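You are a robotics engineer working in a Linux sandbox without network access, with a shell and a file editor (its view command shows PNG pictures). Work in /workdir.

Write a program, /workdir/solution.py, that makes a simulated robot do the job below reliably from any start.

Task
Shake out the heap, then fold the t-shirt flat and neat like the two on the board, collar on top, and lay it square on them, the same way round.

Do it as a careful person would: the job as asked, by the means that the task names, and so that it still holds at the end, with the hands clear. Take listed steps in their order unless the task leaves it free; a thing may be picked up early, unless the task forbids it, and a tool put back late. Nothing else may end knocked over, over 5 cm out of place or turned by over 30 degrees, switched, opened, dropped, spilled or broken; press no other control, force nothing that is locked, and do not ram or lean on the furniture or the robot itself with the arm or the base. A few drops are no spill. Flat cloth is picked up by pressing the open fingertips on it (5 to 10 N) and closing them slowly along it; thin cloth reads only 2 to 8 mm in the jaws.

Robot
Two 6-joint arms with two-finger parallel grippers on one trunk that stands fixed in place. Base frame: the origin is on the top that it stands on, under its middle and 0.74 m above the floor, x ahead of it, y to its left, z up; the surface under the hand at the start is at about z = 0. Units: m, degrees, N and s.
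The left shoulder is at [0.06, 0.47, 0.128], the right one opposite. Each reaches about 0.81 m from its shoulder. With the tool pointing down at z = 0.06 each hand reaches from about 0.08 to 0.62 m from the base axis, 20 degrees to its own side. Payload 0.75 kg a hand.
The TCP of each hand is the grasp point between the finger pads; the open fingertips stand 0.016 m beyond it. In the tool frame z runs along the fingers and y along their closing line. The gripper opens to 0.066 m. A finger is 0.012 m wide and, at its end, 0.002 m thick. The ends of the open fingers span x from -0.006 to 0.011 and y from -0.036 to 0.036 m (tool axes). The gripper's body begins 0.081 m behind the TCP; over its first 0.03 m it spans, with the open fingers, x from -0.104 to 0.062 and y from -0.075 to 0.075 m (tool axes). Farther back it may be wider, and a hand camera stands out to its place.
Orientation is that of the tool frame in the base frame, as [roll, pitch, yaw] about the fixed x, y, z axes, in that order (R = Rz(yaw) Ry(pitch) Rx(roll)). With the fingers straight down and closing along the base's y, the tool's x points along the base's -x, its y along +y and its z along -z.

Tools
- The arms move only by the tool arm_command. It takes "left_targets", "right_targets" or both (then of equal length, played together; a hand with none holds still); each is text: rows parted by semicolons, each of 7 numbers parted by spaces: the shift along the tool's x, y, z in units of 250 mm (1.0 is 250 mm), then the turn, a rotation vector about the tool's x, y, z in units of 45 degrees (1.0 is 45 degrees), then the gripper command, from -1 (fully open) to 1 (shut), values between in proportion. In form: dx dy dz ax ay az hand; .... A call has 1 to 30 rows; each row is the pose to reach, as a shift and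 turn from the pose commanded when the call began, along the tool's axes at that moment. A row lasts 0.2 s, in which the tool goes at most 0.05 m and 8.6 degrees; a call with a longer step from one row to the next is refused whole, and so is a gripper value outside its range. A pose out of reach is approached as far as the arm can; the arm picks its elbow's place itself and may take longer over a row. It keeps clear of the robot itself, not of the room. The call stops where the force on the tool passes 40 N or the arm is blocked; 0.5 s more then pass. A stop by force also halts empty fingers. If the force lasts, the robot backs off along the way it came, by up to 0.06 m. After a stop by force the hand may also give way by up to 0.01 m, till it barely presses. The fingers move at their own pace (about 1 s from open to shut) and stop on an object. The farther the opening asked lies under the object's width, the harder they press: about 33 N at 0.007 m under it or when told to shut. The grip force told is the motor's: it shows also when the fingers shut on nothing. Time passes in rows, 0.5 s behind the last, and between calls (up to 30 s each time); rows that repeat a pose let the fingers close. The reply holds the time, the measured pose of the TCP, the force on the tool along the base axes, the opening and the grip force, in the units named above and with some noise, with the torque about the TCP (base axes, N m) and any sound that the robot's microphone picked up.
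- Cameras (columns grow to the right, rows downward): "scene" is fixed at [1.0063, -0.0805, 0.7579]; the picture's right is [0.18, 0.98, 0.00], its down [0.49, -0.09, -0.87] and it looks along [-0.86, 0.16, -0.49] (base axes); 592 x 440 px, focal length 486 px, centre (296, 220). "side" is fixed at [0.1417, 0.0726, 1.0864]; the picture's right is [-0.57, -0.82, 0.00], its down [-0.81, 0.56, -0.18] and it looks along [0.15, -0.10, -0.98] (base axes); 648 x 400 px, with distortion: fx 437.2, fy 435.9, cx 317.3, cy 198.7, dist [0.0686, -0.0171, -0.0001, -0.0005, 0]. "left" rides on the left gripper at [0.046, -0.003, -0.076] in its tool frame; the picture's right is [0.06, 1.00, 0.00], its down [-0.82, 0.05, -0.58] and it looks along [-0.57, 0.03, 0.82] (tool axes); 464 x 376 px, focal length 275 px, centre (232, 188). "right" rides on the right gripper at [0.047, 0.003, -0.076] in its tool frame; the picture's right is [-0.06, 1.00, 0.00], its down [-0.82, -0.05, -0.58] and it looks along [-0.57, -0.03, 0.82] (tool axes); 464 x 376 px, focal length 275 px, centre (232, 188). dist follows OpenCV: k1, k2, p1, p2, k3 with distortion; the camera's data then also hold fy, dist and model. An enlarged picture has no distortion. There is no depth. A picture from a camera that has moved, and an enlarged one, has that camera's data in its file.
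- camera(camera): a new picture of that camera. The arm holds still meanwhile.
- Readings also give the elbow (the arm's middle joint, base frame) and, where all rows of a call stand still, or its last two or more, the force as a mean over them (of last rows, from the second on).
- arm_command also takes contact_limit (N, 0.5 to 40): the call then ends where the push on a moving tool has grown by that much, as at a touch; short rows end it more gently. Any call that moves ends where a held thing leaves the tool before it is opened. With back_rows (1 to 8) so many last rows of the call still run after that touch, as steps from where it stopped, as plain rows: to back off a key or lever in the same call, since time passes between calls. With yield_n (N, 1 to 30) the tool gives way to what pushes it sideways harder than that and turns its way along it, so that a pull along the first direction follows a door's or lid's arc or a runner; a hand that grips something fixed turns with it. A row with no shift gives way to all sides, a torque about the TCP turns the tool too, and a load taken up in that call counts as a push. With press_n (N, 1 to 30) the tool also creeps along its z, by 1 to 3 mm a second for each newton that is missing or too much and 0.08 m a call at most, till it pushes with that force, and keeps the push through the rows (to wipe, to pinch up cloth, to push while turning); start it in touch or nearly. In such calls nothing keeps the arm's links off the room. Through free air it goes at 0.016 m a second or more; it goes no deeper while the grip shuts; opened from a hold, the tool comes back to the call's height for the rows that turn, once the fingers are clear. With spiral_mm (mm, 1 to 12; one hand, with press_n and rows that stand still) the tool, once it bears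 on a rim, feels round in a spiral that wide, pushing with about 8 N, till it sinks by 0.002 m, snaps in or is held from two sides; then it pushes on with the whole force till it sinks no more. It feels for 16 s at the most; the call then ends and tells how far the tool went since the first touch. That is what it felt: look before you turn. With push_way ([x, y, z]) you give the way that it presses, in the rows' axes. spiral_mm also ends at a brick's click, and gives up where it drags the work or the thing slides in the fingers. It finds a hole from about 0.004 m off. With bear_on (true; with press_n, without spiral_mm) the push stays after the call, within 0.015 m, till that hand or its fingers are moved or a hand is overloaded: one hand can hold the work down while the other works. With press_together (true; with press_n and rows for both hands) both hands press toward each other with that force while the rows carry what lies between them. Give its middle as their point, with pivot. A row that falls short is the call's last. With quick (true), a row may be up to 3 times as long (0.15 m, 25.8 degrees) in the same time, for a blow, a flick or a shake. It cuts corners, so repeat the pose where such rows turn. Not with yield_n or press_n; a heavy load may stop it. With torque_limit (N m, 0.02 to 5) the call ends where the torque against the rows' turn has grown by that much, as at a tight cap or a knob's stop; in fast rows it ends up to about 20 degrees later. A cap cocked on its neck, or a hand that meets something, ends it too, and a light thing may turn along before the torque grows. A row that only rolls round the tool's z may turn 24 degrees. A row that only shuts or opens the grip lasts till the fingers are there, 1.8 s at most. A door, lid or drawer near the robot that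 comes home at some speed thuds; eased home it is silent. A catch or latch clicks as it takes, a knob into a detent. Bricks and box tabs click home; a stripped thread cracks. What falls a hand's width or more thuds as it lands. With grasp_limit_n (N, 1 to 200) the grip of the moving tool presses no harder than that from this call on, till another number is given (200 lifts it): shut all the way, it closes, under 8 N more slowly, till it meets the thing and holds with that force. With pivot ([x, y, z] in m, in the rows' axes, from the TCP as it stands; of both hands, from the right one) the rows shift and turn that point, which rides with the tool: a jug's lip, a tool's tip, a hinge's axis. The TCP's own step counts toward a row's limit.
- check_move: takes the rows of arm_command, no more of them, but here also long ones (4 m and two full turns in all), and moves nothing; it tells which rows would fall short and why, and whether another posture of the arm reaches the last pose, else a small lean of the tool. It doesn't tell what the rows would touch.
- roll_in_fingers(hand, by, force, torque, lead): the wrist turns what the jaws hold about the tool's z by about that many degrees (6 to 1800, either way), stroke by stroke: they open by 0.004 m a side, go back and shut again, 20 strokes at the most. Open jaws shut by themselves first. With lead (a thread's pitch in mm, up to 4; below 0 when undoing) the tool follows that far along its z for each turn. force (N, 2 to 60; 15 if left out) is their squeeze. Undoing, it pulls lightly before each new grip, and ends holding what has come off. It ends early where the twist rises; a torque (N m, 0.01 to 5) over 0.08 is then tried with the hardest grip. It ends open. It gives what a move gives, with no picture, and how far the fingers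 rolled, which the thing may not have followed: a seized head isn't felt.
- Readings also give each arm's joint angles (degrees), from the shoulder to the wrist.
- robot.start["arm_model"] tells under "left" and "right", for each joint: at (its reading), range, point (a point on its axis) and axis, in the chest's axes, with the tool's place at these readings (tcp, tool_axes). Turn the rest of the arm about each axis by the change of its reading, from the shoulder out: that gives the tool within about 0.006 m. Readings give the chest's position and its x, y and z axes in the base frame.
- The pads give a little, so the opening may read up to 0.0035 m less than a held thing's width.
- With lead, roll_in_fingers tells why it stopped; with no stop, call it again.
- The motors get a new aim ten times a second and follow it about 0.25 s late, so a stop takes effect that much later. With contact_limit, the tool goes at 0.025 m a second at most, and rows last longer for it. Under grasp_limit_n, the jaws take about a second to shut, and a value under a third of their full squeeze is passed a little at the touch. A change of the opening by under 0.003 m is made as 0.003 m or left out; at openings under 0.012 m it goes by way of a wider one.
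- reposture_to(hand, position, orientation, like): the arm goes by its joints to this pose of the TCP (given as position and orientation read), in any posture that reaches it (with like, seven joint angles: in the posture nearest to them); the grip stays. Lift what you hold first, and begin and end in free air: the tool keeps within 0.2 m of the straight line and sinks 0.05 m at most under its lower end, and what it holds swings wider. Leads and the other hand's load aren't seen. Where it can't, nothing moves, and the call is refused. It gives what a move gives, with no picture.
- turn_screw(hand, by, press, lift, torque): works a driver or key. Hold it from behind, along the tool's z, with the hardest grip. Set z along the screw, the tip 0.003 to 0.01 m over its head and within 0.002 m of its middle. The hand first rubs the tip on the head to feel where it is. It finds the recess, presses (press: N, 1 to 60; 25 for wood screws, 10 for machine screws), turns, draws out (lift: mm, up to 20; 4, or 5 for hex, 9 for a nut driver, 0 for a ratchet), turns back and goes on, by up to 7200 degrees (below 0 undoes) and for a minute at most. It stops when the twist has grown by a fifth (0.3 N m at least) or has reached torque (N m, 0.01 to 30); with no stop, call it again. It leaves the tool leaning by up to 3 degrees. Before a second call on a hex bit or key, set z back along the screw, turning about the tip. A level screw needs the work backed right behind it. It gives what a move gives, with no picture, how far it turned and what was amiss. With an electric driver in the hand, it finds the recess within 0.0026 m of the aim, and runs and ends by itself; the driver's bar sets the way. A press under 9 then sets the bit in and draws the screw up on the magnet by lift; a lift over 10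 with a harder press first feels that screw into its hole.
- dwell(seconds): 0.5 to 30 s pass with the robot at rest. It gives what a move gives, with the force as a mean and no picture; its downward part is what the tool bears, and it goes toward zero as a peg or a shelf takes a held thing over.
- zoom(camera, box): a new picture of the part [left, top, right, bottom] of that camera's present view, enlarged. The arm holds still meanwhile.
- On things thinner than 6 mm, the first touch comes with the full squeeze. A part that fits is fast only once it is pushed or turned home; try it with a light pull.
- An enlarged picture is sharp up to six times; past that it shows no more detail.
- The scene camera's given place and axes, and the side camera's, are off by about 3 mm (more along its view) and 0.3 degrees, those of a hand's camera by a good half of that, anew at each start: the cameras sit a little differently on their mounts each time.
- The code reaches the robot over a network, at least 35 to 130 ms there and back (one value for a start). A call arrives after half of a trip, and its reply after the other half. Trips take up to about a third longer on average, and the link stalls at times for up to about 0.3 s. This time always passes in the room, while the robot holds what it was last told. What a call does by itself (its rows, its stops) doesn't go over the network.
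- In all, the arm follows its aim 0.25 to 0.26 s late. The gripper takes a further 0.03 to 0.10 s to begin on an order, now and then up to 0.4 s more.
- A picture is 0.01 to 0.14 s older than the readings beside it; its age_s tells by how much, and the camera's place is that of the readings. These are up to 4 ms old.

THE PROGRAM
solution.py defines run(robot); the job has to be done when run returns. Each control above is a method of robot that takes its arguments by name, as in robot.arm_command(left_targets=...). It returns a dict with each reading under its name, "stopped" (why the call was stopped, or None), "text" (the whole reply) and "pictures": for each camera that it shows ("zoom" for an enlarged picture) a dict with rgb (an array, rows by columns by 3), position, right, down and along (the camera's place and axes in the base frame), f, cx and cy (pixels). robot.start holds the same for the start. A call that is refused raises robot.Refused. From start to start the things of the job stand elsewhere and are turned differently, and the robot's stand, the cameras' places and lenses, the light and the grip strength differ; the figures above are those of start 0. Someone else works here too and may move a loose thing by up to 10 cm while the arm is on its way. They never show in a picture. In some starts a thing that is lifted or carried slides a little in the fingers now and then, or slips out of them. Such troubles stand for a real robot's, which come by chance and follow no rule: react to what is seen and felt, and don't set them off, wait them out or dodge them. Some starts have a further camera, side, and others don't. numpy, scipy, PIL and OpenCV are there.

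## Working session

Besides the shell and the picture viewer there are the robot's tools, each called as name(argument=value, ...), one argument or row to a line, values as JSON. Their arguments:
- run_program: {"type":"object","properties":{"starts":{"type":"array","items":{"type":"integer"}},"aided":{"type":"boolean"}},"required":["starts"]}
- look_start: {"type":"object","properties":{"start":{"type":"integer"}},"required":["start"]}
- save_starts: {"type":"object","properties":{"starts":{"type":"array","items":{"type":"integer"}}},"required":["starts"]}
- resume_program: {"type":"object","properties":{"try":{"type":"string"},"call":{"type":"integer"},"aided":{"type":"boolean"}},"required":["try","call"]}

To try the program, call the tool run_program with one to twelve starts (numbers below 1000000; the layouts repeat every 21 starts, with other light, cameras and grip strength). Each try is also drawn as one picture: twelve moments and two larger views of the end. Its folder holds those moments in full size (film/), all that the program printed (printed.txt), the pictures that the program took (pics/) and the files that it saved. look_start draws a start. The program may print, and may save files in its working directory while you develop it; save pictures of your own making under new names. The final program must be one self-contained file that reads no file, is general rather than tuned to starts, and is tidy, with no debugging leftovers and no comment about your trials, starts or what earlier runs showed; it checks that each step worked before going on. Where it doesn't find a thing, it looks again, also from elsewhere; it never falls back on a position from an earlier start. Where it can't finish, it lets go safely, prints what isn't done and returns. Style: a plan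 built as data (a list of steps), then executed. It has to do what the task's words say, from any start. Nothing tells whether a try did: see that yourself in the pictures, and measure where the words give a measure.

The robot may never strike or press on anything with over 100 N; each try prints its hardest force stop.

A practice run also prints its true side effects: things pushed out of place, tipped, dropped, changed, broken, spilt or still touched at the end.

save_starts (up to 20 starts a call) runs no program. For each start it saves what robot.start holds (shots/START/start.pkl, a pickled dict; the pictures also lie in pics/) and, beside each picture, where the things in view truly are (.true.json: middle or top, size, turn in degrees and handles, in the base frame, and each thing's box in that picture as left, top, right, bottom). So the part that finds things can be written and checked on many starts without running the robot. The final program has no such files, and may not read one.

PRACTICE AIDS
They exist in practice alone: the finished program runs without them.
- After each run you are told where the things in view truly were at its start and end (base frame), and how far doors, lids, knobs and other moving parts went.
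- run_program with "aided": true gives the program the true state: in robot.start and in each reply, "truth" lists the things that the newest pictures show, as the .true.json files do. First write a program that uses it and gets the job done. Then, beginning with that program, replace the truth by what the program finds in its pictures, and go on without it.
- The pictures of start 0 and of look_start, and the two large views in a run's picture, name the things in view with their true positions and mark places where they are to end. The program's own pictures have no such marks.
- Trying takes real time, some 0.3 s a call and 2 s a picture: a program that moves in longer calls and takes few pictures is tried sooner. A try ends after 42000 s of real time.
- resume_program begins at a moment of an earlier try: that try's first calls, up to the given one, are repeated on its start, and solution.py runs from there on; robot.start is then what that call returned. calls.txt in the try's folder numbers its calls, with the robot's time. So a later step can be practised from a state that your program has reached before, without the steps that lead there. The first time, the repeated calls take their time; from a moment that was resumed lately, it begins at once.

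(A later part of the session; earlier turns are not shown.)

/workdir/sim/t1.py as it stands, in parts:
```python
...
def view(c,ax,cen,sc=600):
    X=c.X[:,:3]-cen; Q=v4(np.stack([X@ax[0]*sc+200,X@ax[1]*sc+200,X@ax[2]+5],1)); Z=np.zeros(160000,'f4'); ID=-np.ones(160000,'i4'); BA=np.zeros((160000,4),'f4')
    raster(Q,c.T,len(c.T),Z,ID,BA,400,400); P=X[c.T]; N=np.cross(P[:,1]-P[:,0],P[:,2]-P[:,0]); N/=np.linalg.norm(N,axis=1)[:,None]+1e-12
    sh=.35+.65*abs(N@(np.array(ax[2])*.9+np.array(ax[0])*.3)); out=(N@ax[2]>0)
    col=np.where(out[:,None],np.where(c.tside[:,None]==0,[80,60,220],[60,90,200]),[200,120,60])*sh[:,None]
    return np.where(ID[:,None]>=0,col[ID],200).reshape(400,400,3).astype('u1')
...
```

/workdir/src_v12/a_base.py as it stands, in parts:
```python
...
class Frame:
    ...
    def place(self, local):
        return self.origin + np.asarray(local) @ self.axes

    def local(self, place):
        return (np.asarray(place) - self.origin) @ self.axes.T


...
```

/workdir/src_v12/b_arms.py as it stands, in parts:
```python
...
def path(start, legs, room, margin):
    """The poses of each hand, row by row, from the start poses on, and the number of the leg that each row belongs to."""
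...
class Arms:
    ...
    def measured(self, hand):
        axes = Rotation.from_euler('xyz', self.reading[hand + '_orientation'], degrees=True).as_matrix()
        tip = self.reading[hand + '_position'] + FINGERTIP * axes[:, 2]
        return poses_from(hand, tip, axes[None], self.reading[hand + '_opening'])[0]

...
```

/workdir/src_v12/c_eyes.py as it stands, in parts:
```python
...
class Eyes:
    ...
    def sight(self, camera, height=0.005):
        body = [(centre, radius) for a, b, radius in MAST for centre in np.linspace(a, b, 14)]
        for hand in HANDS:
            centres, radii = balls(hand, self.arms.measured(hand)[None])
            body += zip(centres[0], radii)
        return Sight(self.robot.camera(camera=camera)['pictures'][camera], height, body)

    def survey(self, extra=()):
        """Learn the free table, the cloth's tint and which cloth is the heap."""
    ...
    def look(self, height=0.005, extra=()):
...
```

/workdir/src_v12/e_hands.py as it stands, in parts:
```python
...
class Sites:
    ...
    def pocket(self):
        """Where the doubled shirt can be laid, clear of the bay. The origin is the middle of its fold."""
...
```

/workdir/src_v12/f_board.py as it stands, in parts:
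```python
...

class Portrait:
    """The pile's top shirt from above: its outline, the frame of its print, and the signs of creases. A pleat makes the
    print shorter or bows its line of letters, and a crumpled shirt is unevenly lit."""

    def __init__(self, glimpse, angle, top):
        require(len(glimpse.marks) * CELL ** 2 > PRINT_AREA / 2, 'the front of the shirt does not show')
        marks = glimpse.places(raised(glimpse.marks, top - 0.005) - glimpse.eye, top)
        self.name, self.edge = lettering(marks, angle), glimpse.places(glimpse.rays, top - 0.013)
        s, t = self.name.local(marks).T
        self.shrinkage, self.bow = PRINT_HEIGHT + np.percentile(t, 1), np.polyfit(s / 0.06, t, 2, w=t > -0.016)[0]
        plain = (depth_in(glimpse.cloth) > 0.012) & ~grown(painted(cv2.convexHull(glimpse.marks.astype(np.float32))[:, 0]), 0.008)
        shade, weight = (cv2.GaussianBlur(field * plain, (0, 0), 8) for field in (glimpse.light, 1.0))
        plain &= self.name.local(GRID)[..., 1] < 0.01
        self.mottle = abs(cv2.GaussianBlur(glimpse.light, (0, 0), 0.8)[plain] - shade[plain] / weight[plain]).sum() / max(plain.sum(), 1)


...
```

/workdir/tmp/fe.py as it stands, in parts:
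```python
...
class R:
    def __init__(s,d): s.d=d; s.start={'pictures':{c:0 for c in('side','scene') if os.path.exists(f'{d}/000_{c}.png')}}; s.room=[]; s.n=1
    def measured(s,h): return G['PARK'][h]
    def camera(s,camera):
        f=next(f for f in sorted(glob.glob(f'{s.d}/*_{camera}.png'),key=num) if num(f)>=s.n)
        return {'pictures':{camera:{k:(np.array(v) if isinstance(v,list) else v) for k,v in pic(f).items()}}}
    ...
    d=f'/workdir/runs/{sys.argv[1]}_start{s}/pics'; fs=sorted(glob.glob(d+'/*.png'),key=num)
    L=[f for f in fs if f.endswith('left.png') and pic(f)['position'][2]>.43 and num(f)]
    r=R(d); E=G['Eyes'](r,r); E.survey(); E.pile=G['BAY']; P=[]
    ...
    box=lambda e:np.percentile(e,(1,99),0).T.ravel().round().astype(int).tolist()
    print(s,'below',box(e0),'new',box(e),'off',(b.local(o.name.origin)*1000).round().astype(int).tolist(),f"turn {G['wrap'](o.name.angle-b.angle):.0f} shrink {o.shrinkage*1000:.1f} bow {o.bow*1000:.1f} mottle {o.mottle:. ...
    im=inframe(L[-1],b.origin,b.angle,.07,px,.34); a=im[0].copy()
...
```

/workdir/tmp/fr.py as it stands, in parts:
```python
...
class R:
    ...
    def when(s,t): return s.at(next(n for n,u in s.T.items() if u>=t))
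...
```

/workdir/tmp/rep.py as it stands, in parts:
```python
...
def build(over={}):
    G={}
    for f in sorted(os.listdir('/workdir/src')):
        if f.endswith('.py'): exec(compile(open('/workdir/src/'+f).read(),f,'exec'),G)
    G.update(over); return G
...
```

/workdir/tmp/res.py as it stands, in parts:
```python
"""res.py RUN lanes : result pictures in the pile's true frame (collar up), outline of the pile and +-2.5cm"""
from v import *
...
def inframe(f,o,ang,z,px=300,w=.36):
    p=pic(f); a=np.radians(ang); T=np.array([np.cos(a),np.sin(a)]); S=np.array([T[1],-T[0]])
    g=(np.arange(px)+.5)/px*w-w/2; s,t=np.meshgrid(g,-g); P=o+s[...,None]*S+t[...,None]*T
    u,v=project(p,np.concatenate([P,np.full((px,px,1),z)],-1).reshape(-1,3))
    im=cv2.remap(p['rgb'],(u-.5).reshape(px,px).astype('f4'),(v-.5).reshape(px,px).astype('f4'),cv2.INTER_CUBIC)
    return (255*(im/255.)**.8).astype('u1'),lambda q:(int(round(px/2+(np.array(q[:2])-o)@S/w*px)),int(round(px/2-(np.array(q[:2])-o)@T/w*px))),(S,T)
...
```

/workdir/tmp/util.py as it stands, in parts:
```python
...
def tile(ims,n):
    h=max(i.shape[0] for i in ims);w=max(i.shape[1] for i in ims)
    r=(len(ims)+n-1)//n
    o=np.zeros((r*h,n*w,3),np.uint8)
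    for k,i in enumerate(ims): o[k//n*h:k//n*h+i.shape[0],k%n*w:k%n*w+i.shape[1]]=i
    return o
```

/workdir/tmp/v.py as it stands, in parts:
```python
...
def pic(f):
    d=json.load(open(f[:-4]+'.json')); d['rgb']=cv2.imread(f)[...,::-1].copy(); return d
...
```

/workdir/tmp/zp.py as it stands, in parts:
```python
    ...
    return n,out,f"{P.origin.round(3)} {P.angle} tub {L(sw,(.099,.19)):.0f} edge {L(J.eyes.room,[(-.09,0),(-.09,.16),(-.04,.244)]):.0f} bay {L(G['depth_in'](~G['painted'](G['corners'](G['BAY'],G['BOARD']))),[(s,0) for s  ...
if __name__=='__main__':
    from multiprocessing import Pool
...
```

View /workdir/tmp/o.png

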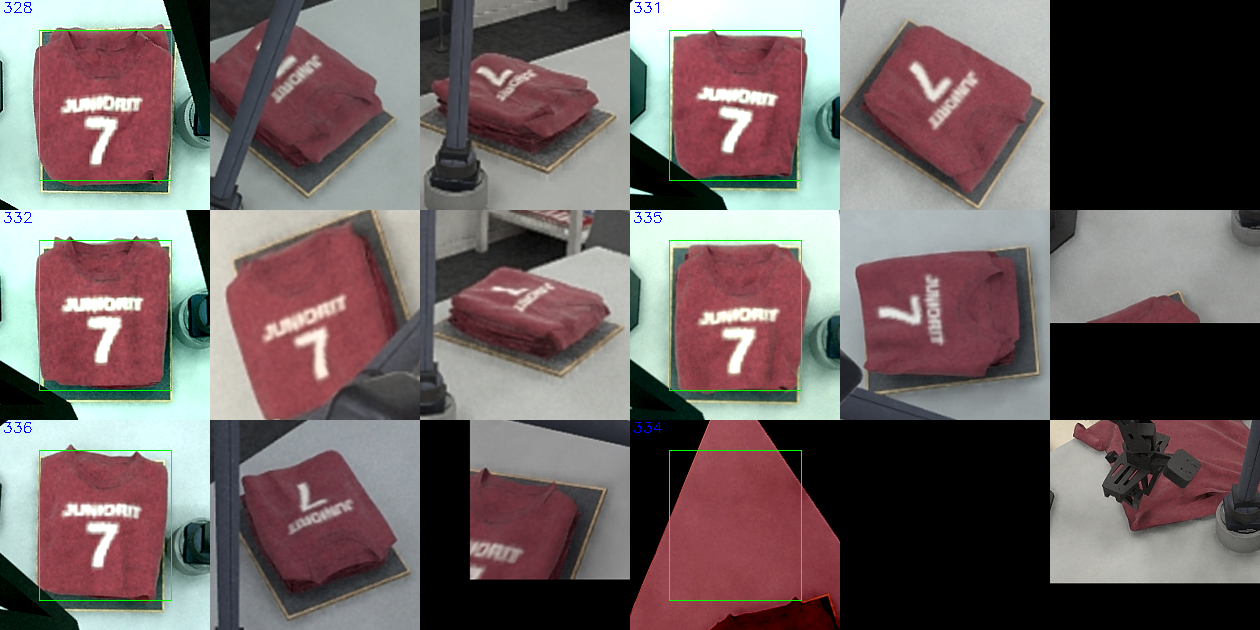

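View /workdir/runs/031_start319/film.png

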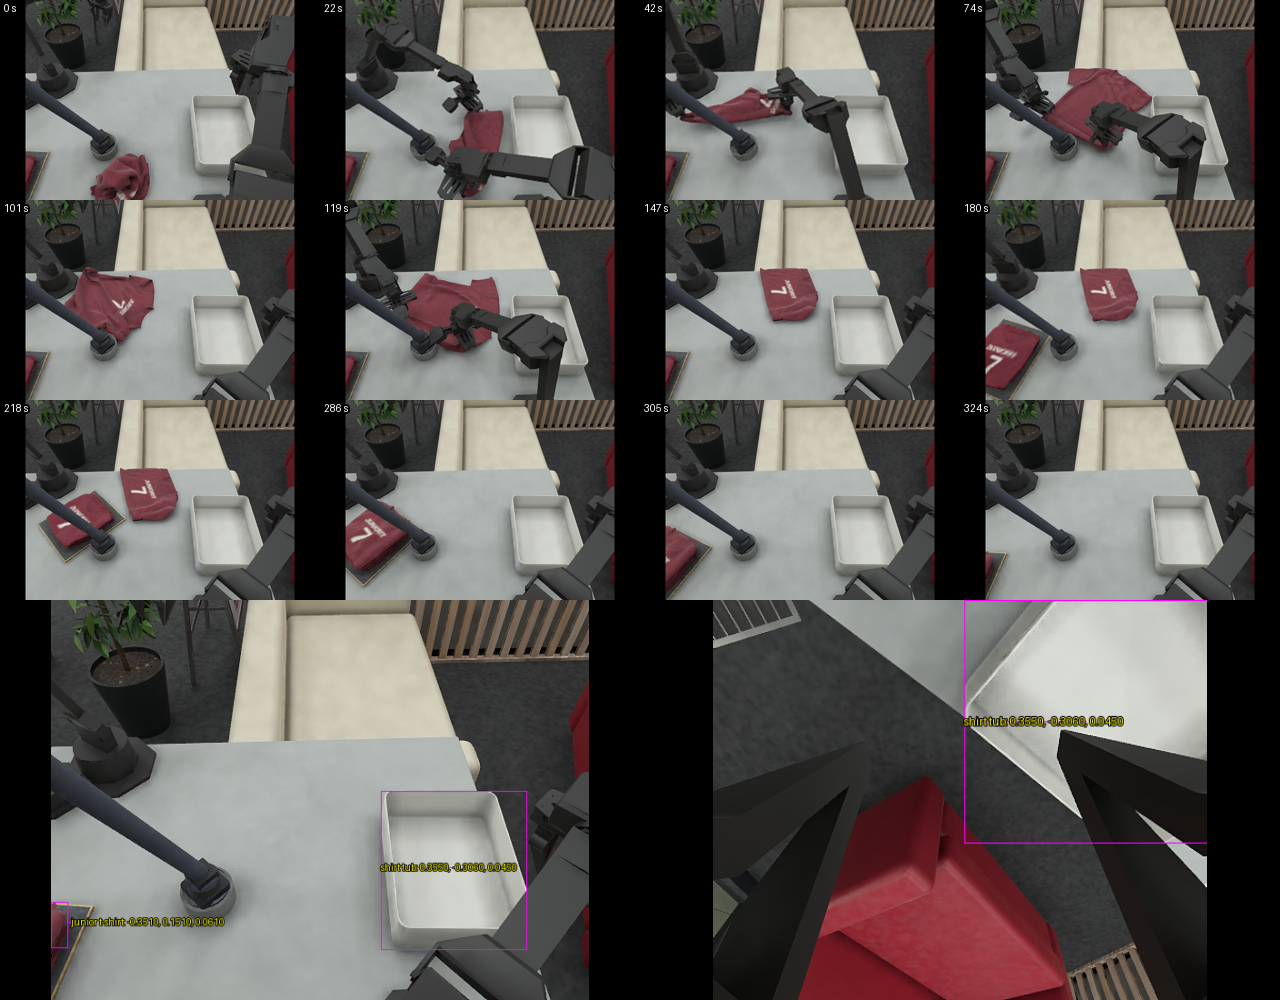

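```bash
cd /workdir/tmp; cat > fl.py <<'EOF'
"""fl.py RUN_startS: every lookout pair of a final run with judge numbers"""
from res import *
from rep import build
G=build(); px=int(os.environ.get('PX',300)); ims=[]
class R:
    def __init__(s,d): s.d=d; s.start={'pictures':{c:0 for c in('side','scene') if os.path.exists(f'{d}/000_{c}.png')}}; s.room=[]; s.n=1
    def measured(s,h): return G['PARK'][h]
    def camera(s,camera):
        f=next(f for f in sorted(glob.glob(f'{s.d}/*_{camera}.png'),key=num) if num(f)>=s.n)
        return {'pictures':{camera:{k:(np.array(v) if isinstance(v,list) else v) for k,v in pic(f).items()}}}
num=lambda f:int(os.path.basename(f).split('_')[0])
for s in sys.argv[1:]:
    d=f'/workdir/runs/{s}/pics'; fs=sorted(glob.glob(d+'/*.png'),key=num)
    L=[f for f in fs if f.endswith('left.png') and pic(f)['position'][2]>.43 and num(f) and np.linalg.norm(np.array(pic(f)['position'][:2])-G['LOOKOUT'][:2])<.1 and pic(f)['along'][2]<-.9]
    print([num(f) for f in L])
    r=R(d); E=G['Eyes'](r,r); E.survey(); E.pile=G['BAY']
    for k in range(0,len(L)-1,2):
        P=[]
        for f,top in zip(L[k:k+2],(.05,.075)):
            r.n=num(f); P.append(G['Portrait'](G['Glimpse'](E.sight('left',top-.005),E.tint,G['BAY'],.1,G['LOOKOUT'][:3]),-5,top))
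        b=G['Frame'](P[0].name.place(-G['NAME']),P[0].name.angle); o=P[1]; e=b.local(o.edge)*1000; e0=b.local(P[0].edge)*1000
        box=lambda e:np.percentile(e,(1,99),0).T.ravel().round().astype(int).tolist()
        print(s,num(L[k+1]),'below',box(e0),'new',box(e),'off',(b.local(o.name.origin)*1000).round().astype(int).tolist(),f"turn {G['wrap'](o.name.angle-b.angle):.0f} shrink {o.shrinkage*1000:.1f} bow {o.bow*1000:.1f} mottle {o.mottle:.3f}")
        for f,z in zip(L[k:k+2],(.045,.07)):
            im=inframe(f,b.origin,b.angle,z,px,.36); a=im[0].copy()
            a=np.clip((a.astype('f4')-np.median(a[px//3:-px//3,px//4:px//3],(0,1)))*1.8+(150,70,80),0,255).astype('u1')
            cv2.polylines(a,[np.array([im[1](q) for q in G['corners'](b,G['FOLDED'])])],True,(0,255,0),1); cv2.putText(a,f'{s[-3:]}:{num(f)}',(2,12),0,.5,(0,0,255),1); ims.append(a)
cv2.imwrite('o.png',tile(ims,int(os.environ.get('N',4)))[...,::-1])
EOF
python fl.py 031_start334 031_start316; cat ../src/f_board.py | sed -n 1,140p
```

```text
[208, 229, 465, 484, 695, 714]
031_start334 229 below [-173, 147, -155, 37] new [-160, 75, -396, -132] off [-37, -225] turn -8 shrink -2.3 bow -2.1 mottle 0.016
031_start334 484 below [-105, 108, -121, 117] new [-102, 119, -122, 133] off [16, 45] turn -7 shrink -1.1 bow -2.4 mottle 0.017
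031_start334 714 below [-160, 191, -96, -51] new [-58, 208, -365, -119] off [60, -234] turn 12 shrink -2.0 bow -4.4 mottle 0.029
[271, 291, 486, 505]
031_start316 291 below [-108, 106, -119, 117] new [-99, 118, -118, 134] off [-5, 16] turn 1 shrink -0.3 bow 3.0 mottle 0.021
031_start316 505 below [-108, 106, -117, 117] new [-96, 121, -128, 132] off [-1, 19] turn 2 shrink -1.3 bow -1.8 mottle 0.023
SHOWN, TAPER = np.array([0.205, 0.231]), 0.06  # the pile's outline, which narrows toward its lower end
NAME = np.array([-0.007, 0.005])  # where the line of letters lies on the folded shirts
STEPS = np.arange(14) * 0.015  # how far a stroke has gone
DRIFT = 0.12  # a stroke may go astray by that share of its length
DRAG = dict(press_n=9, push_way=np.array([0, 0, -1]))
GYRATION = 0.18  # friction holds the board back as if at that radius
LEEWAY = 0.027, 20  # the board is back in its place within that shift and turn
RIM = 0.129  # the t of the board's bare rim, beyond the collars
LOOKOUT = pose((-0.09, 0.172, 0.4), tilt=35, lean=5, roll=-150, opening=JAWS)  # the left hand's camera looks down on the bay


class Glimpse:
    """The pile as a camera shows it near where it is expected: the rays to its outline and the places of its print."""

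    def __init__(self, sight, tint, expected, margin, fingertips=None):
        self.eye, self.light, self.pivot = sight.eye, sight.light, fingertips
        searched = sight.seen & sight.behind(expected, margin)
        red = sight.coloured(tint) & searched
        self.cloth = largest(closed(red, 0.012), red)
        require(area(self.cloth) > 0.008, 'the pile is not seen')
        self.marks = GRID[(depth_in(self.cloth) > 0.008) & (sight.light > -0.45) & (sight.strength < 0.2)]
        edge = outline(self.cloth)[::2]
        fingers = grown(depth_in((sight.light < -0.75) & (sight.strength < 0.25)) > 0.018, 0.022)
        hidden = ~searched | (~sight.clear if fingertips is None else fingers)
        self.rays = raised(edge[~lookup(grown(hidden, 0.006), edge)], sight.height) - sight.eye

    def places(self, rays, height, tilt=(0, 0, 0)):
        """Where rays meet a level. A hand is turned by an unknown tilt about its fingertips."""
        eye = self.eye
        if self.pivot is not None:
            turn = Rotation.from_rotvec(tilt)
            eye, rays = self.pivot + turn.apply(eye - self.pivot), turn.apply(rays)
        return eye[:2] + rays[:, :2] * ((height - eye[2]) / rays[:, 2:])

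    def rough_frame(self):
        """The print lies toward the hem."""
        require(len(self.marks) > 20, 'the way round of the pile is not seen')
        middle, _, angle = cv2.minAreaRect(GRID[self.cloth].astype(np.float32))
        away = bearing(middle - self.marks.mean(0))
        return Frame(middle, away + wrap(angle - away, 90))


class Portrait:
    """The pile's top shirt from above: its outline, the frame of its print, and the signs of creases. A pleat makes the
    print shorter or bows its line of letters, and a crumpled shirt is unevenly lit."""

    def __init__(self, glimpse, angle, top):
        require(len(glimpse.marks) * CELL ** 2 > PRINT_AREA / 2, 'the front of the shirt does not show')
        marks = glimpse.places(raised(glimpse.marks, top - 0.005) - glimpse.eye, top)
        self.name, self.edge = lettering(marks, angle), glimpse.places(glimpse.rays, top - 0.013)
        s, t = self.name.local(marks).T
        self.shrinkage, self.bow = PRINT_HEIGHT + np.percentile(t, 1), np.polyfit(s / 0.06, t, 2, w=t > -0.016)[0]
        plain = (depth_in(glimpse.cloth) > 0.012) & ~grown(painted(cv2.convexHull(glimpse.marks.astype(np.float32))[:, 0]), 0.008)
        shade, weight = (cv2.GaussianBlur(field * plain, (0, 0), 8) for field in (glimpse.light, 1.0))
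        plain &= self.name.local(GRID)[..., 1] < 0.01
        self.mottle = abs(cv2.GaussianBlur(glimpse.light, (0, 0), 0.8)[plain] - shade[plain] / weight[plain]).sum() / max(plain.sum(), 1)


def outside(glimpses, pile, top, size=SHOWN, tilt=(0, 0, 0)):
    """How far each ray passes outside the pile, along s and along t, at the level where it comes closest."""
    levels = [np.vstack([glimpse.places(glimpse.rays, height, tilt) for glimpse in glimpses]) for height in np.linspace(0.018, top - 0.01, 3)]
    local = pile.local(levels)
    off = abs(local) - size / 2 + np.maximum(-local[..., 1:], 0) * (TAPER, 0)
    return off[off.max(2).argmin(0), np.arange(off.shape[1])]


def fit_pile(glimpses, guess, top):
    """The pile's frame that agrees best with the glimpses, whatever the tilt of the hand."""
    def off(values):
        return outside(glimpses, Frame(values[:2], values[2]), top, values[3:5], values[5:])

    def misses(values):
        return np.r_[off(values).max(1), (values[3:5] - SHOWN).repeat(20) * 0.3, values[5:] * 0.1]

    require(sum(len(glimpse.rays) for glimpse in glimpses) > 40, 'the pile is not seen')
    values = [*guess.origin, guess.angle, *SHOWN, 0, 0, 0]
    for loss in ('soft_l1', 'cauchy'):
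        values = optimize.least_squares(misses, values, loss=loss, f_scale=0.003, x_scale=[1, 1, 300, 1, 1, 3, 3, 3]).x
    fitting = (abs(off(values)) < 0.006) & (off(values) < 0.006).all(1, keepdims=True)
    require(fitting.any(1).mean() > 0.5 and fitting.sum(0).min() > 20, 'the pile is not made out')
    return Frame(values[:2], values[2])


class Strokes:
    """The ways to drag the board with fingertips that press on a surface and lean. A stroke takes a hitch some way, both
    in the board's own axes, and so moves the board along an arc. Places are complex here: t - is."""

    def __init__(self, hitches, surface, closings, leans):
        self.surface, self.stances = surface, np.transpose(list(itertools.product(closings, leans)))
        s, t, self.ways = np.transpose([(s, t, way) for s, t in hitches for way in range(0, 360, 15)])
        self.hitches, way = t - 1j * s, np.exp(1j * np.radians(self.ways))
        self.wrists, self.failures = self.hitches - (HAND + FINGERTIP) * np.sin(np.radians(np.median(leans))), np.zeros(len(s))
        rates = (self.hitches.conj() * way).imag / (GYRATION ** 2 + abs(self.hitches) ** 2)
        self.turns = rates[:, None] * STEPS
        self.shifts = (way - 1j * rates * self.hitches)[:, None] * STEPS * np.exp(0.5j * self.turns) * np.sinc(self.turns / 2 / np.pi)

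    def frames(self, start, kind, steps):
        shifts = self.shifts[kind, :steps + 1]
        return [Frame(start.place((-shift.imag, shift.real)), start.angle + np.degrees(turn)) for shift, turn in zip(shifts, self.turns[kind])]

    def hitch(self, kind):
        return -self.hitches[kind].imag, self.hitches[kind].real

    def poses(self, kind, frames):
        """The left hand's poses for a stroke through the frames."""
        ways, leans = self.stances
        poses = np.stack([standing('left', raised(frame.place(self.hitch(kind)), self.surface), frame.angle + ways, leans, PINCH)
                          for frame in frames], 1)
        gaps = clearance('left', poses.reshape(-1, 7), []).reshape(len(poses), -1).min(1)
        best = np.argmin(60 * np.maximum(0.025 - gaps, 0) + abs(leans - leans[0]) / 20 + (poses[:, :, ROLL] ** 2).max(1) / 130 ** 2)
        require(gaps[best] > 0.004, 'the hand has no room')
        return poses[best]

    def search(self, start, goal, shift, turn, discs):
        """The first strokes (kind, steps) of the best ways to get that near the goal and keep the board off the discs (x, y, radius)."""
        places, angles, costs = np.array([complex(*start.origin)]), np.radians([start.angle]), np.zeros(1)
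        firsts, found = None, []
        for _ in range(4):
            places = places[:, None, None] + np.exp(1j * angles)[:, None, None] * self.shifts
            angles = angles[:, None, None] + self.turns
            facing = np.exp(1j * angles)
            hand, wrist = (places + facing * part[:, None] for part in (self.hitches, self.wrists))
            lack = np.maximum(abs(abs(wrist - complex(*SHOULDER['left'][:2])) - 0.39) - 0.17, 0) + np.maximum(0.11 - abs(hand + 0.01), 0)
            for x, y, radius in discs:
                local = (complex(x, y) - places) / facing
                gap = np.hypot(np.maximum(abs(local.real) - BOARD[1] / 2, 0), np.maximum(abs(local.imag) - BOARD[0] / 2, 0))
                lack += np.maximum(radius + DRIFT * STEPS - gap, 0)
            costs = (costs[:, None, None] + 0.02 + 0.03 * self.failures[:, None] + 0.1 * STEPS + 4 * lack.cumsum(2) + (STEPS == 0)).ravel()
            places, angles = places.ravel(), angles.ravel()
            left = np.hypot(abs(places - complex(*goal.origin)), shift / turn * wrap(np.degrees(angles) - goal.angle))
            left = np.maximum(left - shift / 3, 0)
            best = np.argsort(costs + left)[:30000]
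            cells = np.rint(np.column_stack([places[best].real, places[best].imag, 0.25 * angles[best]]) / 0.015)
            best = best[np.sort(np.unique(cells, axis=0, return_index=True)[1])[:600000 // self.turns.size]]
            firsts = best if firsts is None else firsts[best // self.turns.size]
            places, angles, costs = places[best], angles[best], costs[best]
            found += zip(costs + 3 * left[best] + 0.3 * (left[best] > shift / 2), firsts)
        return [divmod(first, len(STEPS)) for first in dict.fromkeys(first for _, first in sorted(found))]
```

View /workdir/tmp/o.png

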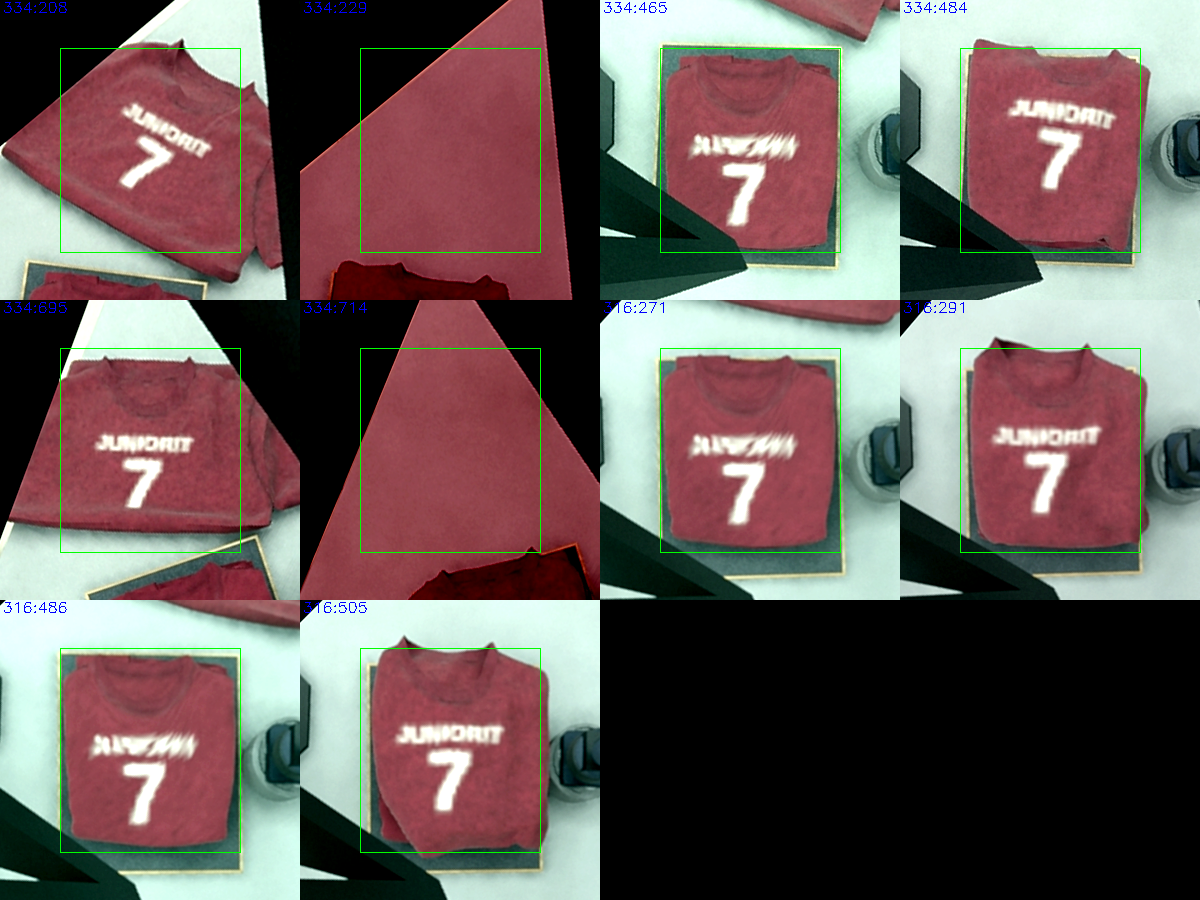

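```bash
cd /workdir; sed -n 140,300p src/f_board.py; cat tmp/fr.py
```

```text
class Board:
    """Finds the board with the pile, and slides it about with the left hand. Only that hand reaches it where it belongs."""

    def __init__(self, arms, eyes, hands):
        self.arms, self.eyes, self.hands = arms, eyes, hands
        self.home, self.top, self.lag = None, PILE_TOP, 0.01
        self.by_pile = Strokes(lattice(0.065, 0.08, 0.07), PILE_TOP, range(0, 360, 45), (0, -15, 15))
        self.by_rim = Strokes([(s, RIM) for s in (-0.09, -0.045, 0, 0.045, 0.09)], BOARD_TOP, [-90], (-23, -17, -12))

    def glimpse_from(self, there, expected, margin):
        self.arms.move(*self.hands.release(['left']), leg({'left': there}, 0.5, swing=True), leg({'left': there}, rows=2))
        return Glimpse(self.eyes.sight('left', self.top - 0.005), self.eyes.tint, expected, margin, self.arms.measured('left')[:3])

    def glimpse(self, expected, margin, back, height):
        """Look at a place with the left hand's camera, from nearer its shoulder."""
        back = min(back, distance(expected.origin, SHOULDER['left'][:2]) - 0.21)
        spot = Frame(expected.origin, azimuth('left', expected.origin)).place((0, -back))
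        tilt = max(bearing((height + 0.045, back + 0.046)) - 47, -22)
        return self.glimpse_from(pose(raised(spot, height), tilt=tilt, opening=JAWS), expected, margin)

    def from_afar(self, expected, margin):
        """The glimpses of the fixed cameras."""
        self.hands.park()
        glimpses = []
        for camera in self.eyes.cameras:
            with contextlib.suppress(Trouble):
                glimpses.append(Glimpse(self.eyes.sight(camera, self.top - 0.005), self.eyes.tint, expected, margin))
        return glimpses

    def locate(self, expected, margin=0.05):
        """Find the pile near where it is expected: with the fixed cameras and, if they do not make it out, the hand's as well."""
        glimpses = self.from_afar(expected, margin)
        with contextlib.suppress(Trouble):
            return self.eyes.note_pile(fit_pile(glimpses, expected, self.top))
        glimpses += [self.glimpse(expected, margin + 0.03, *view) for view in ((0.2, 0.27), (0.1, 0.27), (0.2, 0.13))]
        self.eyes.note_pile(fit_pile(glimpses, expected, self.top))

    def find(self):
        """Find the pile afresh: first where it was, or where the fixed cameras saw other cloth, then all round behind the mast."""
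        seen = sorted((GRID[blob].mean(0) for blob in blobs(self.eyes.elsewhere & grown(self.eyes.top, 0.1), 0.004)), key=np.linalg.norm)
        guesses = [place for place in seen if distance(place, SHOULDER['left'][:2]) < 0.65][:1]
        guesses += [SHOULDER['left'][:2] + 0.45 * heading(angle) for angle in (-135, -165, -110)]
        for guess in ([self.eyes.pile.origin] if self.eyes.pile else []) + guesses:
            with contextlib.suppress(Trouble):
                middle = GRID[self.glimpse(Frame(guess, 0), 0.15, 0.2, 0.27).cloth].mean(0)
                return self.locate(self.glimpse(Frame(middle, 0), 0.12, 0.2, 0.27).rough_frame())
        raise Trouble('the pile is not found')

    def track(self, expected):
        """Find the pile where it is expected, or else afresh."""
        try:
            self.locate(expected)
        except Trouble:
            self.find()

    def rim_place(self, hitch, height):
        """Where a hitch lies, as the board's wooden border shows at that height to the hand just above it."""
        def rate(place):
            return lookup(closeness, place(border)).sum(1) - 100 * distance(place(hitch)[:, 0], pile.place(hitch))

        sight, pile, half = self.eyes.sight('left', height), self.eyes.pile, BOARD / 2 - 0.002
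        near = sight.seen & (distance(GRID, pile.place(hitch)) < 0.1)
        table = near & (sight.light >= np.percentile(sight.light[near], 85))
        red, yellow = -np.diff(sight.tint - np.median(sight.tint[table], 0)).transpose(2, 0, 1)
        wood = sight.seen & (yellow > 0.12) & (red > 0) & (red < 1.6 * yellow) & (sight.light > sight.light[table].mean() - 1)
        closeness, border = ndimage.gaussian_filter(wood * 2.0, 1.5), lattice(*half, 0.005)
        border = border[(abs(border) > half - 0.001).any(1)]
        board, rating = best_frame(rate, pile.origin, pile.angle + np.arange(-15, 15.1, 1.5), 0.05, 0.002)
        require(rating > 8, 'the rim of the board is not seen')
        return board.place(hitch)

    def press(self, spot):
        """Bring the fingertips just over the pile's height above a spot, and press down till they sink no more."""
        self.arms.move(leg({'left': changed(spot, z=PILE_TOP + 0.01)}, 0.08), strictly=True)
        for _ in range(6):
            before = self.arms.aim['left']
            self.arms.move(leg({'left': before}, rows=8), **DRAG)
            if before[Z] - self.arms.aim['left'][Z] < 0.004:
                break

    def hitch_on(self, spot, hitch):
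        """Set the fingertips on a hitch. The rim is narrow: aim at it by eye, and see that they have come down on it."""
        fingers, outward = tool_axes('left', spot[None])[0, :, 2], self.eyes.pile.axes[1]
        above, near = ({'left': spot + pose(fingers / fingers[2] * height + (0, 0, 0.013))} for height in (0.13, 0.035))
        self.arms.move(*self.hands.release(['left']), leg(above, 0.6, swing=True))
        self.arms.move(leg(near, 0.3), leg(near), strictly=True)
        if hitch[1] != RIM:
            return self.press(changed(spot, xy=spot[:2] + self.arms.aim['left'][:2] - self.arms.measured('left')[:2]))
        spot = changed(spot, xy=self.rim_place(hitch, BOARD_TOP) + self.arms.aim['left'][:2] - self.arms.measured('left')[:2])
        for _ in range(4):
            self.press(spot)
            tip = self.arms.measured('left')
            on_pile = tip[Z] > BOARD_TOP + THICKNESS
            beyond = -0.008 if on_pile else (tip[:2] - self.rim_place(hitch, tip[Z] - 0.005)) @ outward
            if not on_pile and beyond < 0.009:
                return
            self.arms.move(leg({'left': changed(tip, z=PILE_TOP + THICKNESS, opening=PINCH)}, 0.15), strictly=True)
            spot[:2] -= min(beyond, 0.012) * outward
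        raise Trouble('the fingers do not come down on the rim')

    def stroke(self, poses):
        """Take the board along under the pressing fingertips. Overshoot by what the arm lags."""
        poses[:, :3] += self.arms.aim['left'][:3] - poses[0, :3]
        way, end = unit(poses[-1, :2] - poses[-2, :2]), poses[-1, :2]
        beyond = changed(poses[-1], xy=end + self.lag * way)
        self.arms.move(*(leg({'left': p}, 0.1) for p in [*poses[1:], beyond, beyond]), **DRAG)
        self.lag = np.clip(self.lag + (end - self.arms.aim['left'][:2]) @ way, 0.005, 0.03)

    def pat(self, places):
        """Pat the top shirt down at these places of the pile."""
        legs, pile = self.hands.release(['left']), self.eyes.pile
        for place in pile.place(places):
            down = self.hands.pinches({'left': (place, pile.axes[1])}, leeway=0, surface=PILE_TOP)[0]['left']
            down = changed(down, opening=0.05)
            up = {'left': changed(down, z=self.top + 0.05)}
            legs += [leg(up, 0.45), leg({'left': down}, 0.2), leg({'left': down}), leg(up, 0.2)]
        self.arms.move(*legs)

    def portrait(self):
        """Look down on the pile in the bay. The hand always stands the same way, so its camera errs the same way."""
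        return Portrait(self.glimpse_from(LOOKOUT, self.eyes.pile, 0.09), self.eyes.pile.angle, self.top)

    def is_at(self, goal, shift, turn):
        return distance(self.eyes.pile.origin, goal.origin) < shift and abs(wrap(self.eyes.pile.angle - goal.angle)) < turn

    def is_away(self):
        return self.home and not self.is_at(self.home, *LEEWAY)

    def bring(self, goal, shift, turn, cloth=()):
        """Slide the board till it is that near the goal, looking after each stroke. It keeps off the robot and the cloth.
        Once the shirt is on the pile, the fingers would spoil it there and take the rim instead."""
        discs = [(0, 0, MAST_FOOT + 0.004), (*SHOULDER['left'][:2], 0.118)] + [(*place, 0.008) for place in cloth]
        strokes = self.by_rim if self.top > PILE_TOP else self.by_pile
        for _ in range(9):
            if self.is_at(goal, shift, turn):
                return
            for kind, steps in strokes.search(self.eyes.pile, goal, shift, turn, discs)[:30]:
                frames = strokes.frames(self.eyes.pile, kind, steps)
                with contextlib.suppress(Trouble):
                    poses = strokes.poses(kind, frames)
                    break
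            else:
                raise Trouble('there is no way to move the board')
            hitch, used = strokes.hitch(kind), strokes.hitches == strokes.hitches[kind]
            strokes.failures = 0.6 * strokes.failures + used
            self.hitch_on(poses[0], hitch)
            self.stroke(poses)
            self.track(frames[-1])
            strokes.failures -= used * (distance(self.eyes.pile.place(hitch), frames[0].place(hitch)) > STEPS[steps] / 3)
        require(self.is_at(goal, shift, turn), 'the board does not get to its place')
"""offline replay of final-build runs. R(run,start): .job with eyes; .at(n) sets next picture number"""
from res import *
from rep import build
num=lambda f:int(os.path.basename(f).split('_')[0])
class R:
    def __init__(s,run,G=None):
        s.G=G=G or build(); s.d=f'/workdir/runs/{run}/pics'; s.n=1
        s.start=dict(pictures={c:0 for c in('side','scene') if os.path.exists(f'{s.d}/000_{c}.png')},time_s=0)
        for h in G['HANDS']: s.start.update({h+'_position':np.array([.3,.4,.3]),h+'_orientation':[180,0,180],h+'_opening':.066})
        s.job=J=G['Job'](s); J.arms.measured=lambda h:s.poses[h]; s.poses=dict(G['PARK']); J.arms.aim={h:p.copy() for h,p in G['PARK'].items()}; J.hands.park=lambda *a:0
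        # picture number -> time
        s.fs=[f for f in sorted(glob.glob(s.d+'/*.png'),key=num) if num(f)]
        T=[float(l.split()[1]) for l in open(f'/workdir/runs/{run}/calls.txt') if l.strip().endswith('camera')]; s.T={num(f):t for f,t in zip(s.fs,T)}; J.survey()
    def at(s,n): s.n=n; return s.job
    def when(s,t): return s.at(next(n for n,u in s.T.items() if u>=t))
    def camera(s,camera):
        f=s.last=next(f for f in s.fs if num(f)>=s.n and f.endswith(camera+'.png'))
        return {'pictures':{camera:{k:(np.array(v) if isinstance(v,list) else v) for k,v in pic(f).items()}}}
```

```bash
cd /workdir/tmp; cat > fm.py <<'EOF'
from fr import *
run=sys.argv[1]; r=R(run); G=r.G; J=r.job; E=J.eyes; px=400; ims=[]
for n in map(int,sys.argv[2:]):
    f=f'{r.d}/{n:03d}_left.png'; im=inframe(f,G['BAY'].origin+(.04,0),-5,.05,px,.56); a=im[0].copy()
    cv2.polylines(a,[np.array([im[1](q) for q in G['corners'](G['BAY'],G['FOLDED'])])],True,(0,255,0),1)
    cv2.polylines(a,[np.array([im[1](q) for q in G['corners'](G['BAY'],G['FOLDED']+.18)])],True,(255,255,0),1)
    cv2.putText(a,str(n),(2,12),0,.5,(0,0,255),1); ims.append(a)
cv2.imwrite('o.png',tile(ims,3)[...,::-1])
EOF
python fm.py 031_start334 208 465 695 229 484 714
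```

```text
(no output)
```

View /workdir/tmp/o.png

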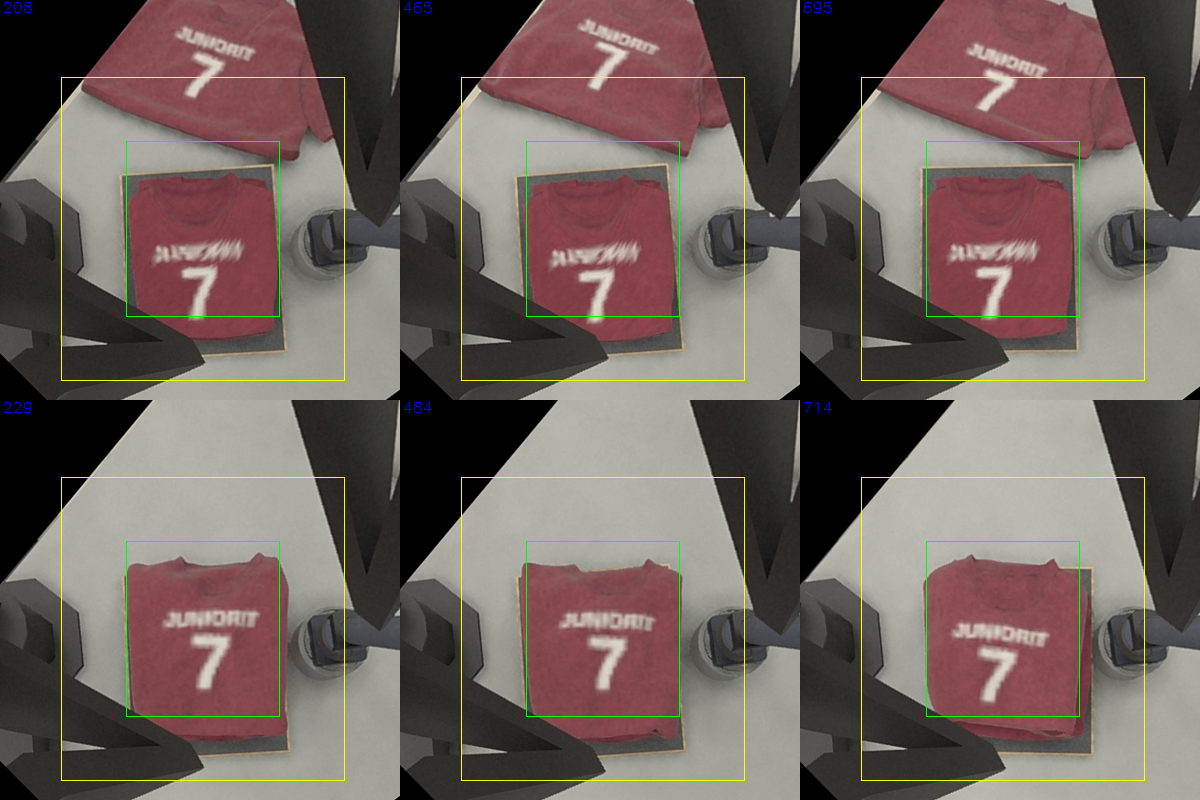

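```bash
cd /workdir/tmp; cat > fn.py <<'EOF'
"""per lay of final runs: piece length, name-to-fold, outcome"""
from fr import *
import re
from multiprocessing import Pool
def one(run):
    out=[]
    r=R(run); G=r.G; J=r.job; E=J.eyes
    txt=open(f'/workdir/runs/{run}/printed.txt').read()
    T=[int(t) for t in re.findall(r'(\d+) s: check the cross fold',txt)]
    F=[int(t) for t in re.findall(r'(\d+) s: fold the sides',txt)]
    I=[int(t) for t in re.findall(r'(\d+) s: check the shirt on',txt)]
    L=[f for f in r.fs if f.endswith('left.png') and pic(f)['position'][2]>.43 and np.linalg.norm(np.array(pic(f)['position'][:2])-G['LOOKOUT'][:2])<.1 and pic(f)['along'][2]<-.9]
    for t in I:
        t0=max(u for u in T if u<t); E.pile=None
        r.when(t0-.5); view=E.look(.008)
        name=G['lettering'](G['GRID'][view.marks],J.pocket.angle); fold,top=G['borders'](view,name,1,(-.055,.055)).mean(1)
        left,right=np.median(G['borders'](view,name,0,(-.1,-.08,-.06)),1)
        after=next(f for f in L if r.T[num(f)]>=t-.5); before=L[L.index(after)-1]; P=[]
        for f,z in((before,.05),(after,.075)):
            r.n=num(f); P.append(G['Portrait'](G['Glimpse'](E.sight('left',z-.005),E.tint,G['Frame'](G['BAY'].place((0,-.015)),-5),.05 if f==before else .1,G['LOOKOUT'][:3]),-5,z))
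        b=G['Frame'](P[0].name.place(-G['NAME']),P[0].name.angle); o=P[1]; e=b.local(o.edge)*1000; e0=b.local(P[0].edge)*1000
        box=lambda e:np.percentile(e,(1,99),0).T.ravel().round().astype(int).tolist()
        out.append((run[-3:],t,round((top-fold)*1000),round(-fold*1000),round(top*1000),round(left*1000),round(right*1000),box(e0),box(e),(b.local(o.name.origin)*1000).round().astype(int).tolist(),round(G['wrap'](o.name.angle-b.angle))))
    return out
def safe(run):
    try: return one(run)
    except Exception as e: return [(run,repr(e))]
if __name__=='__main__':
    runs=sorted(os.path.basename(d) for d in glob.glob('/workdir/runs/029_*')+glob.glob('/workdir/runs/031_*'))
    with Pool(6) as p: res=sum(p.map(safe,runs),[])
    import pickle; pickle.dump(res,open('fn.pkl','wb'))
    for x in res: print(*x)
EOF
python fn.py 2>&1 | tail -40
```

```text
168 283 242 125 117 -195 211 [-105, 104, -121, 119] [-106, 111, -135, 107] [-3, -6] 0
170 273 245 128 117 -221 207 [-106, 106, -118, 120] [-105, 113, -128, 135] [6, 11] -10
171 219 243 133 110 -212 187 [-106, 107, -121, 120] [-108, 113, -126, 127] [-1, 17] -6
173 257 242 137 105 -175 177 [-106, 106, -119, 120] [-103, 120, -133, 116] [8, 10] -4
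174 202 260 142 118 -192 197 [-106, 107, -119, 124] [-110, 110, -138, 123] [-1, 8] -2
175 232 244 125 119 -181 177 [-103, 107, -120, 118] [-110, 109, -120, 117] [0, 6] 4
179 324 253 141 112 -173 172 [-107, 107, -120, 121] [-103, 110, -120, 135] [0, 15] 0
182 304 251 145 106 -172 225 [-107, 107, -121, 120] [-108, 109, -132, 124] [4, 22] -2
183 238 239 125 114 -184 214 [-105, 113, -123, 123] [-108, 123, -128, 124] [-4, 9] -4
186 247 246 134 112 -128 226 [-107, 105, -120, 121] [-99, 116, -117, 132] [-1, 28] -2
316 470 242 132 110 -192 155 [-108, 106, -119, 117] [-99, 118, -118, 134] [-5, 16] 1
316 835 241 138 102 -191 159 [-108, 106, -117, 117] [-96, 121, -128, 132] [-1, 19] 2
319 263 243 127 116 -175 170 [-105, 109, -122, 119] [-105, 117, -126, 133] [4, 23] -2
323 391 263 135 128 -206 163 [-105, 107, -120, 122] [-99, 116, -130, 121] [6, 8] -8
324 261 240 125 115 -185 205 [-106, 104, -120, 119] [-108, 106, -136, 121] [4, 0] -8
325 602 238 132 106 -184 180 [-106, 108, -122, 123] [-106, 112, -135, 117] [-6, 9] 0
327 266 246 128 117 -194 209 [-103, 109, -120, 122] [-106, 120, -121, 121] [6, 12] -6
328 240 262 125 137 -195 182 [-104, 117, -123, 132] [-116, 114, -130, 131] [-8, 1] 3
331 265 247 133 113 -185 194 [-105, 107, -118, 118] [-104, 117, -118, 119] [4, 14] -4
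332 246 250 127 123 -184 203 [-104, 109, -121, 120] [-113, 107, -120, 128] [-2, 18] 2
334 368 258 154 104 -173 229 [-104, 109, -124, 117] [-101, 120, -121, 128] [12, 44] -2
334 834 263 152 111 -175 203 [-105, 108, -121, 117] [-102, 119, -122, 133] [16, 45] -7
334 1259 242 123 119 -179 215 [-104, 109, -119, 118] [-98, 129, -122, 130] [4, 25] -8
335 273 250 118 132 -183 206 [-105, 110, -123, 121] [-99, 122, -126, 117] [4, -2] 4
336 205 252 140 112 -194 198 [-106, 104, -120, 118] [-111, 102, -126, 126] [-4, 23] 0
```

```bash
cd /workdir/tmp; cat > fo.py <<'EOF'
from fr import *
run=sys.argv[1]; t0=float(sys.argv[2]); r=R(run); px=int(os.environ.get('PX',300)); ims=[]
for f in r.fs:
    if r.T[num(f)]>=t0 and any(f.endswith(c+'.png') for c in sys.argv[3].split(',')):
        p=pic(f); a=p['rgb']; a=cv2.resize(a,(px,px*a.shape[0]//a.shape[1]),interpolation=cv2.INTER_AREA); a=cv2.copyMakeBorder(a,0,int(px*.82)-a.shape[0],0,0,0)
        cv2.putText(a,f'{num(f)} t={r.T[num(f)]:.0f}',(2,12),0,.5,(255,255,0),1); ims.append(a)
cv2.imwrite('o2.png',tile(ims[:int(os.environ.get('M',12))],int(os.environ.get('N',4)))[...,::-1])
EOF
PX=340 python fo.py 031_start319 262 left
```

```text
(no output)
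```

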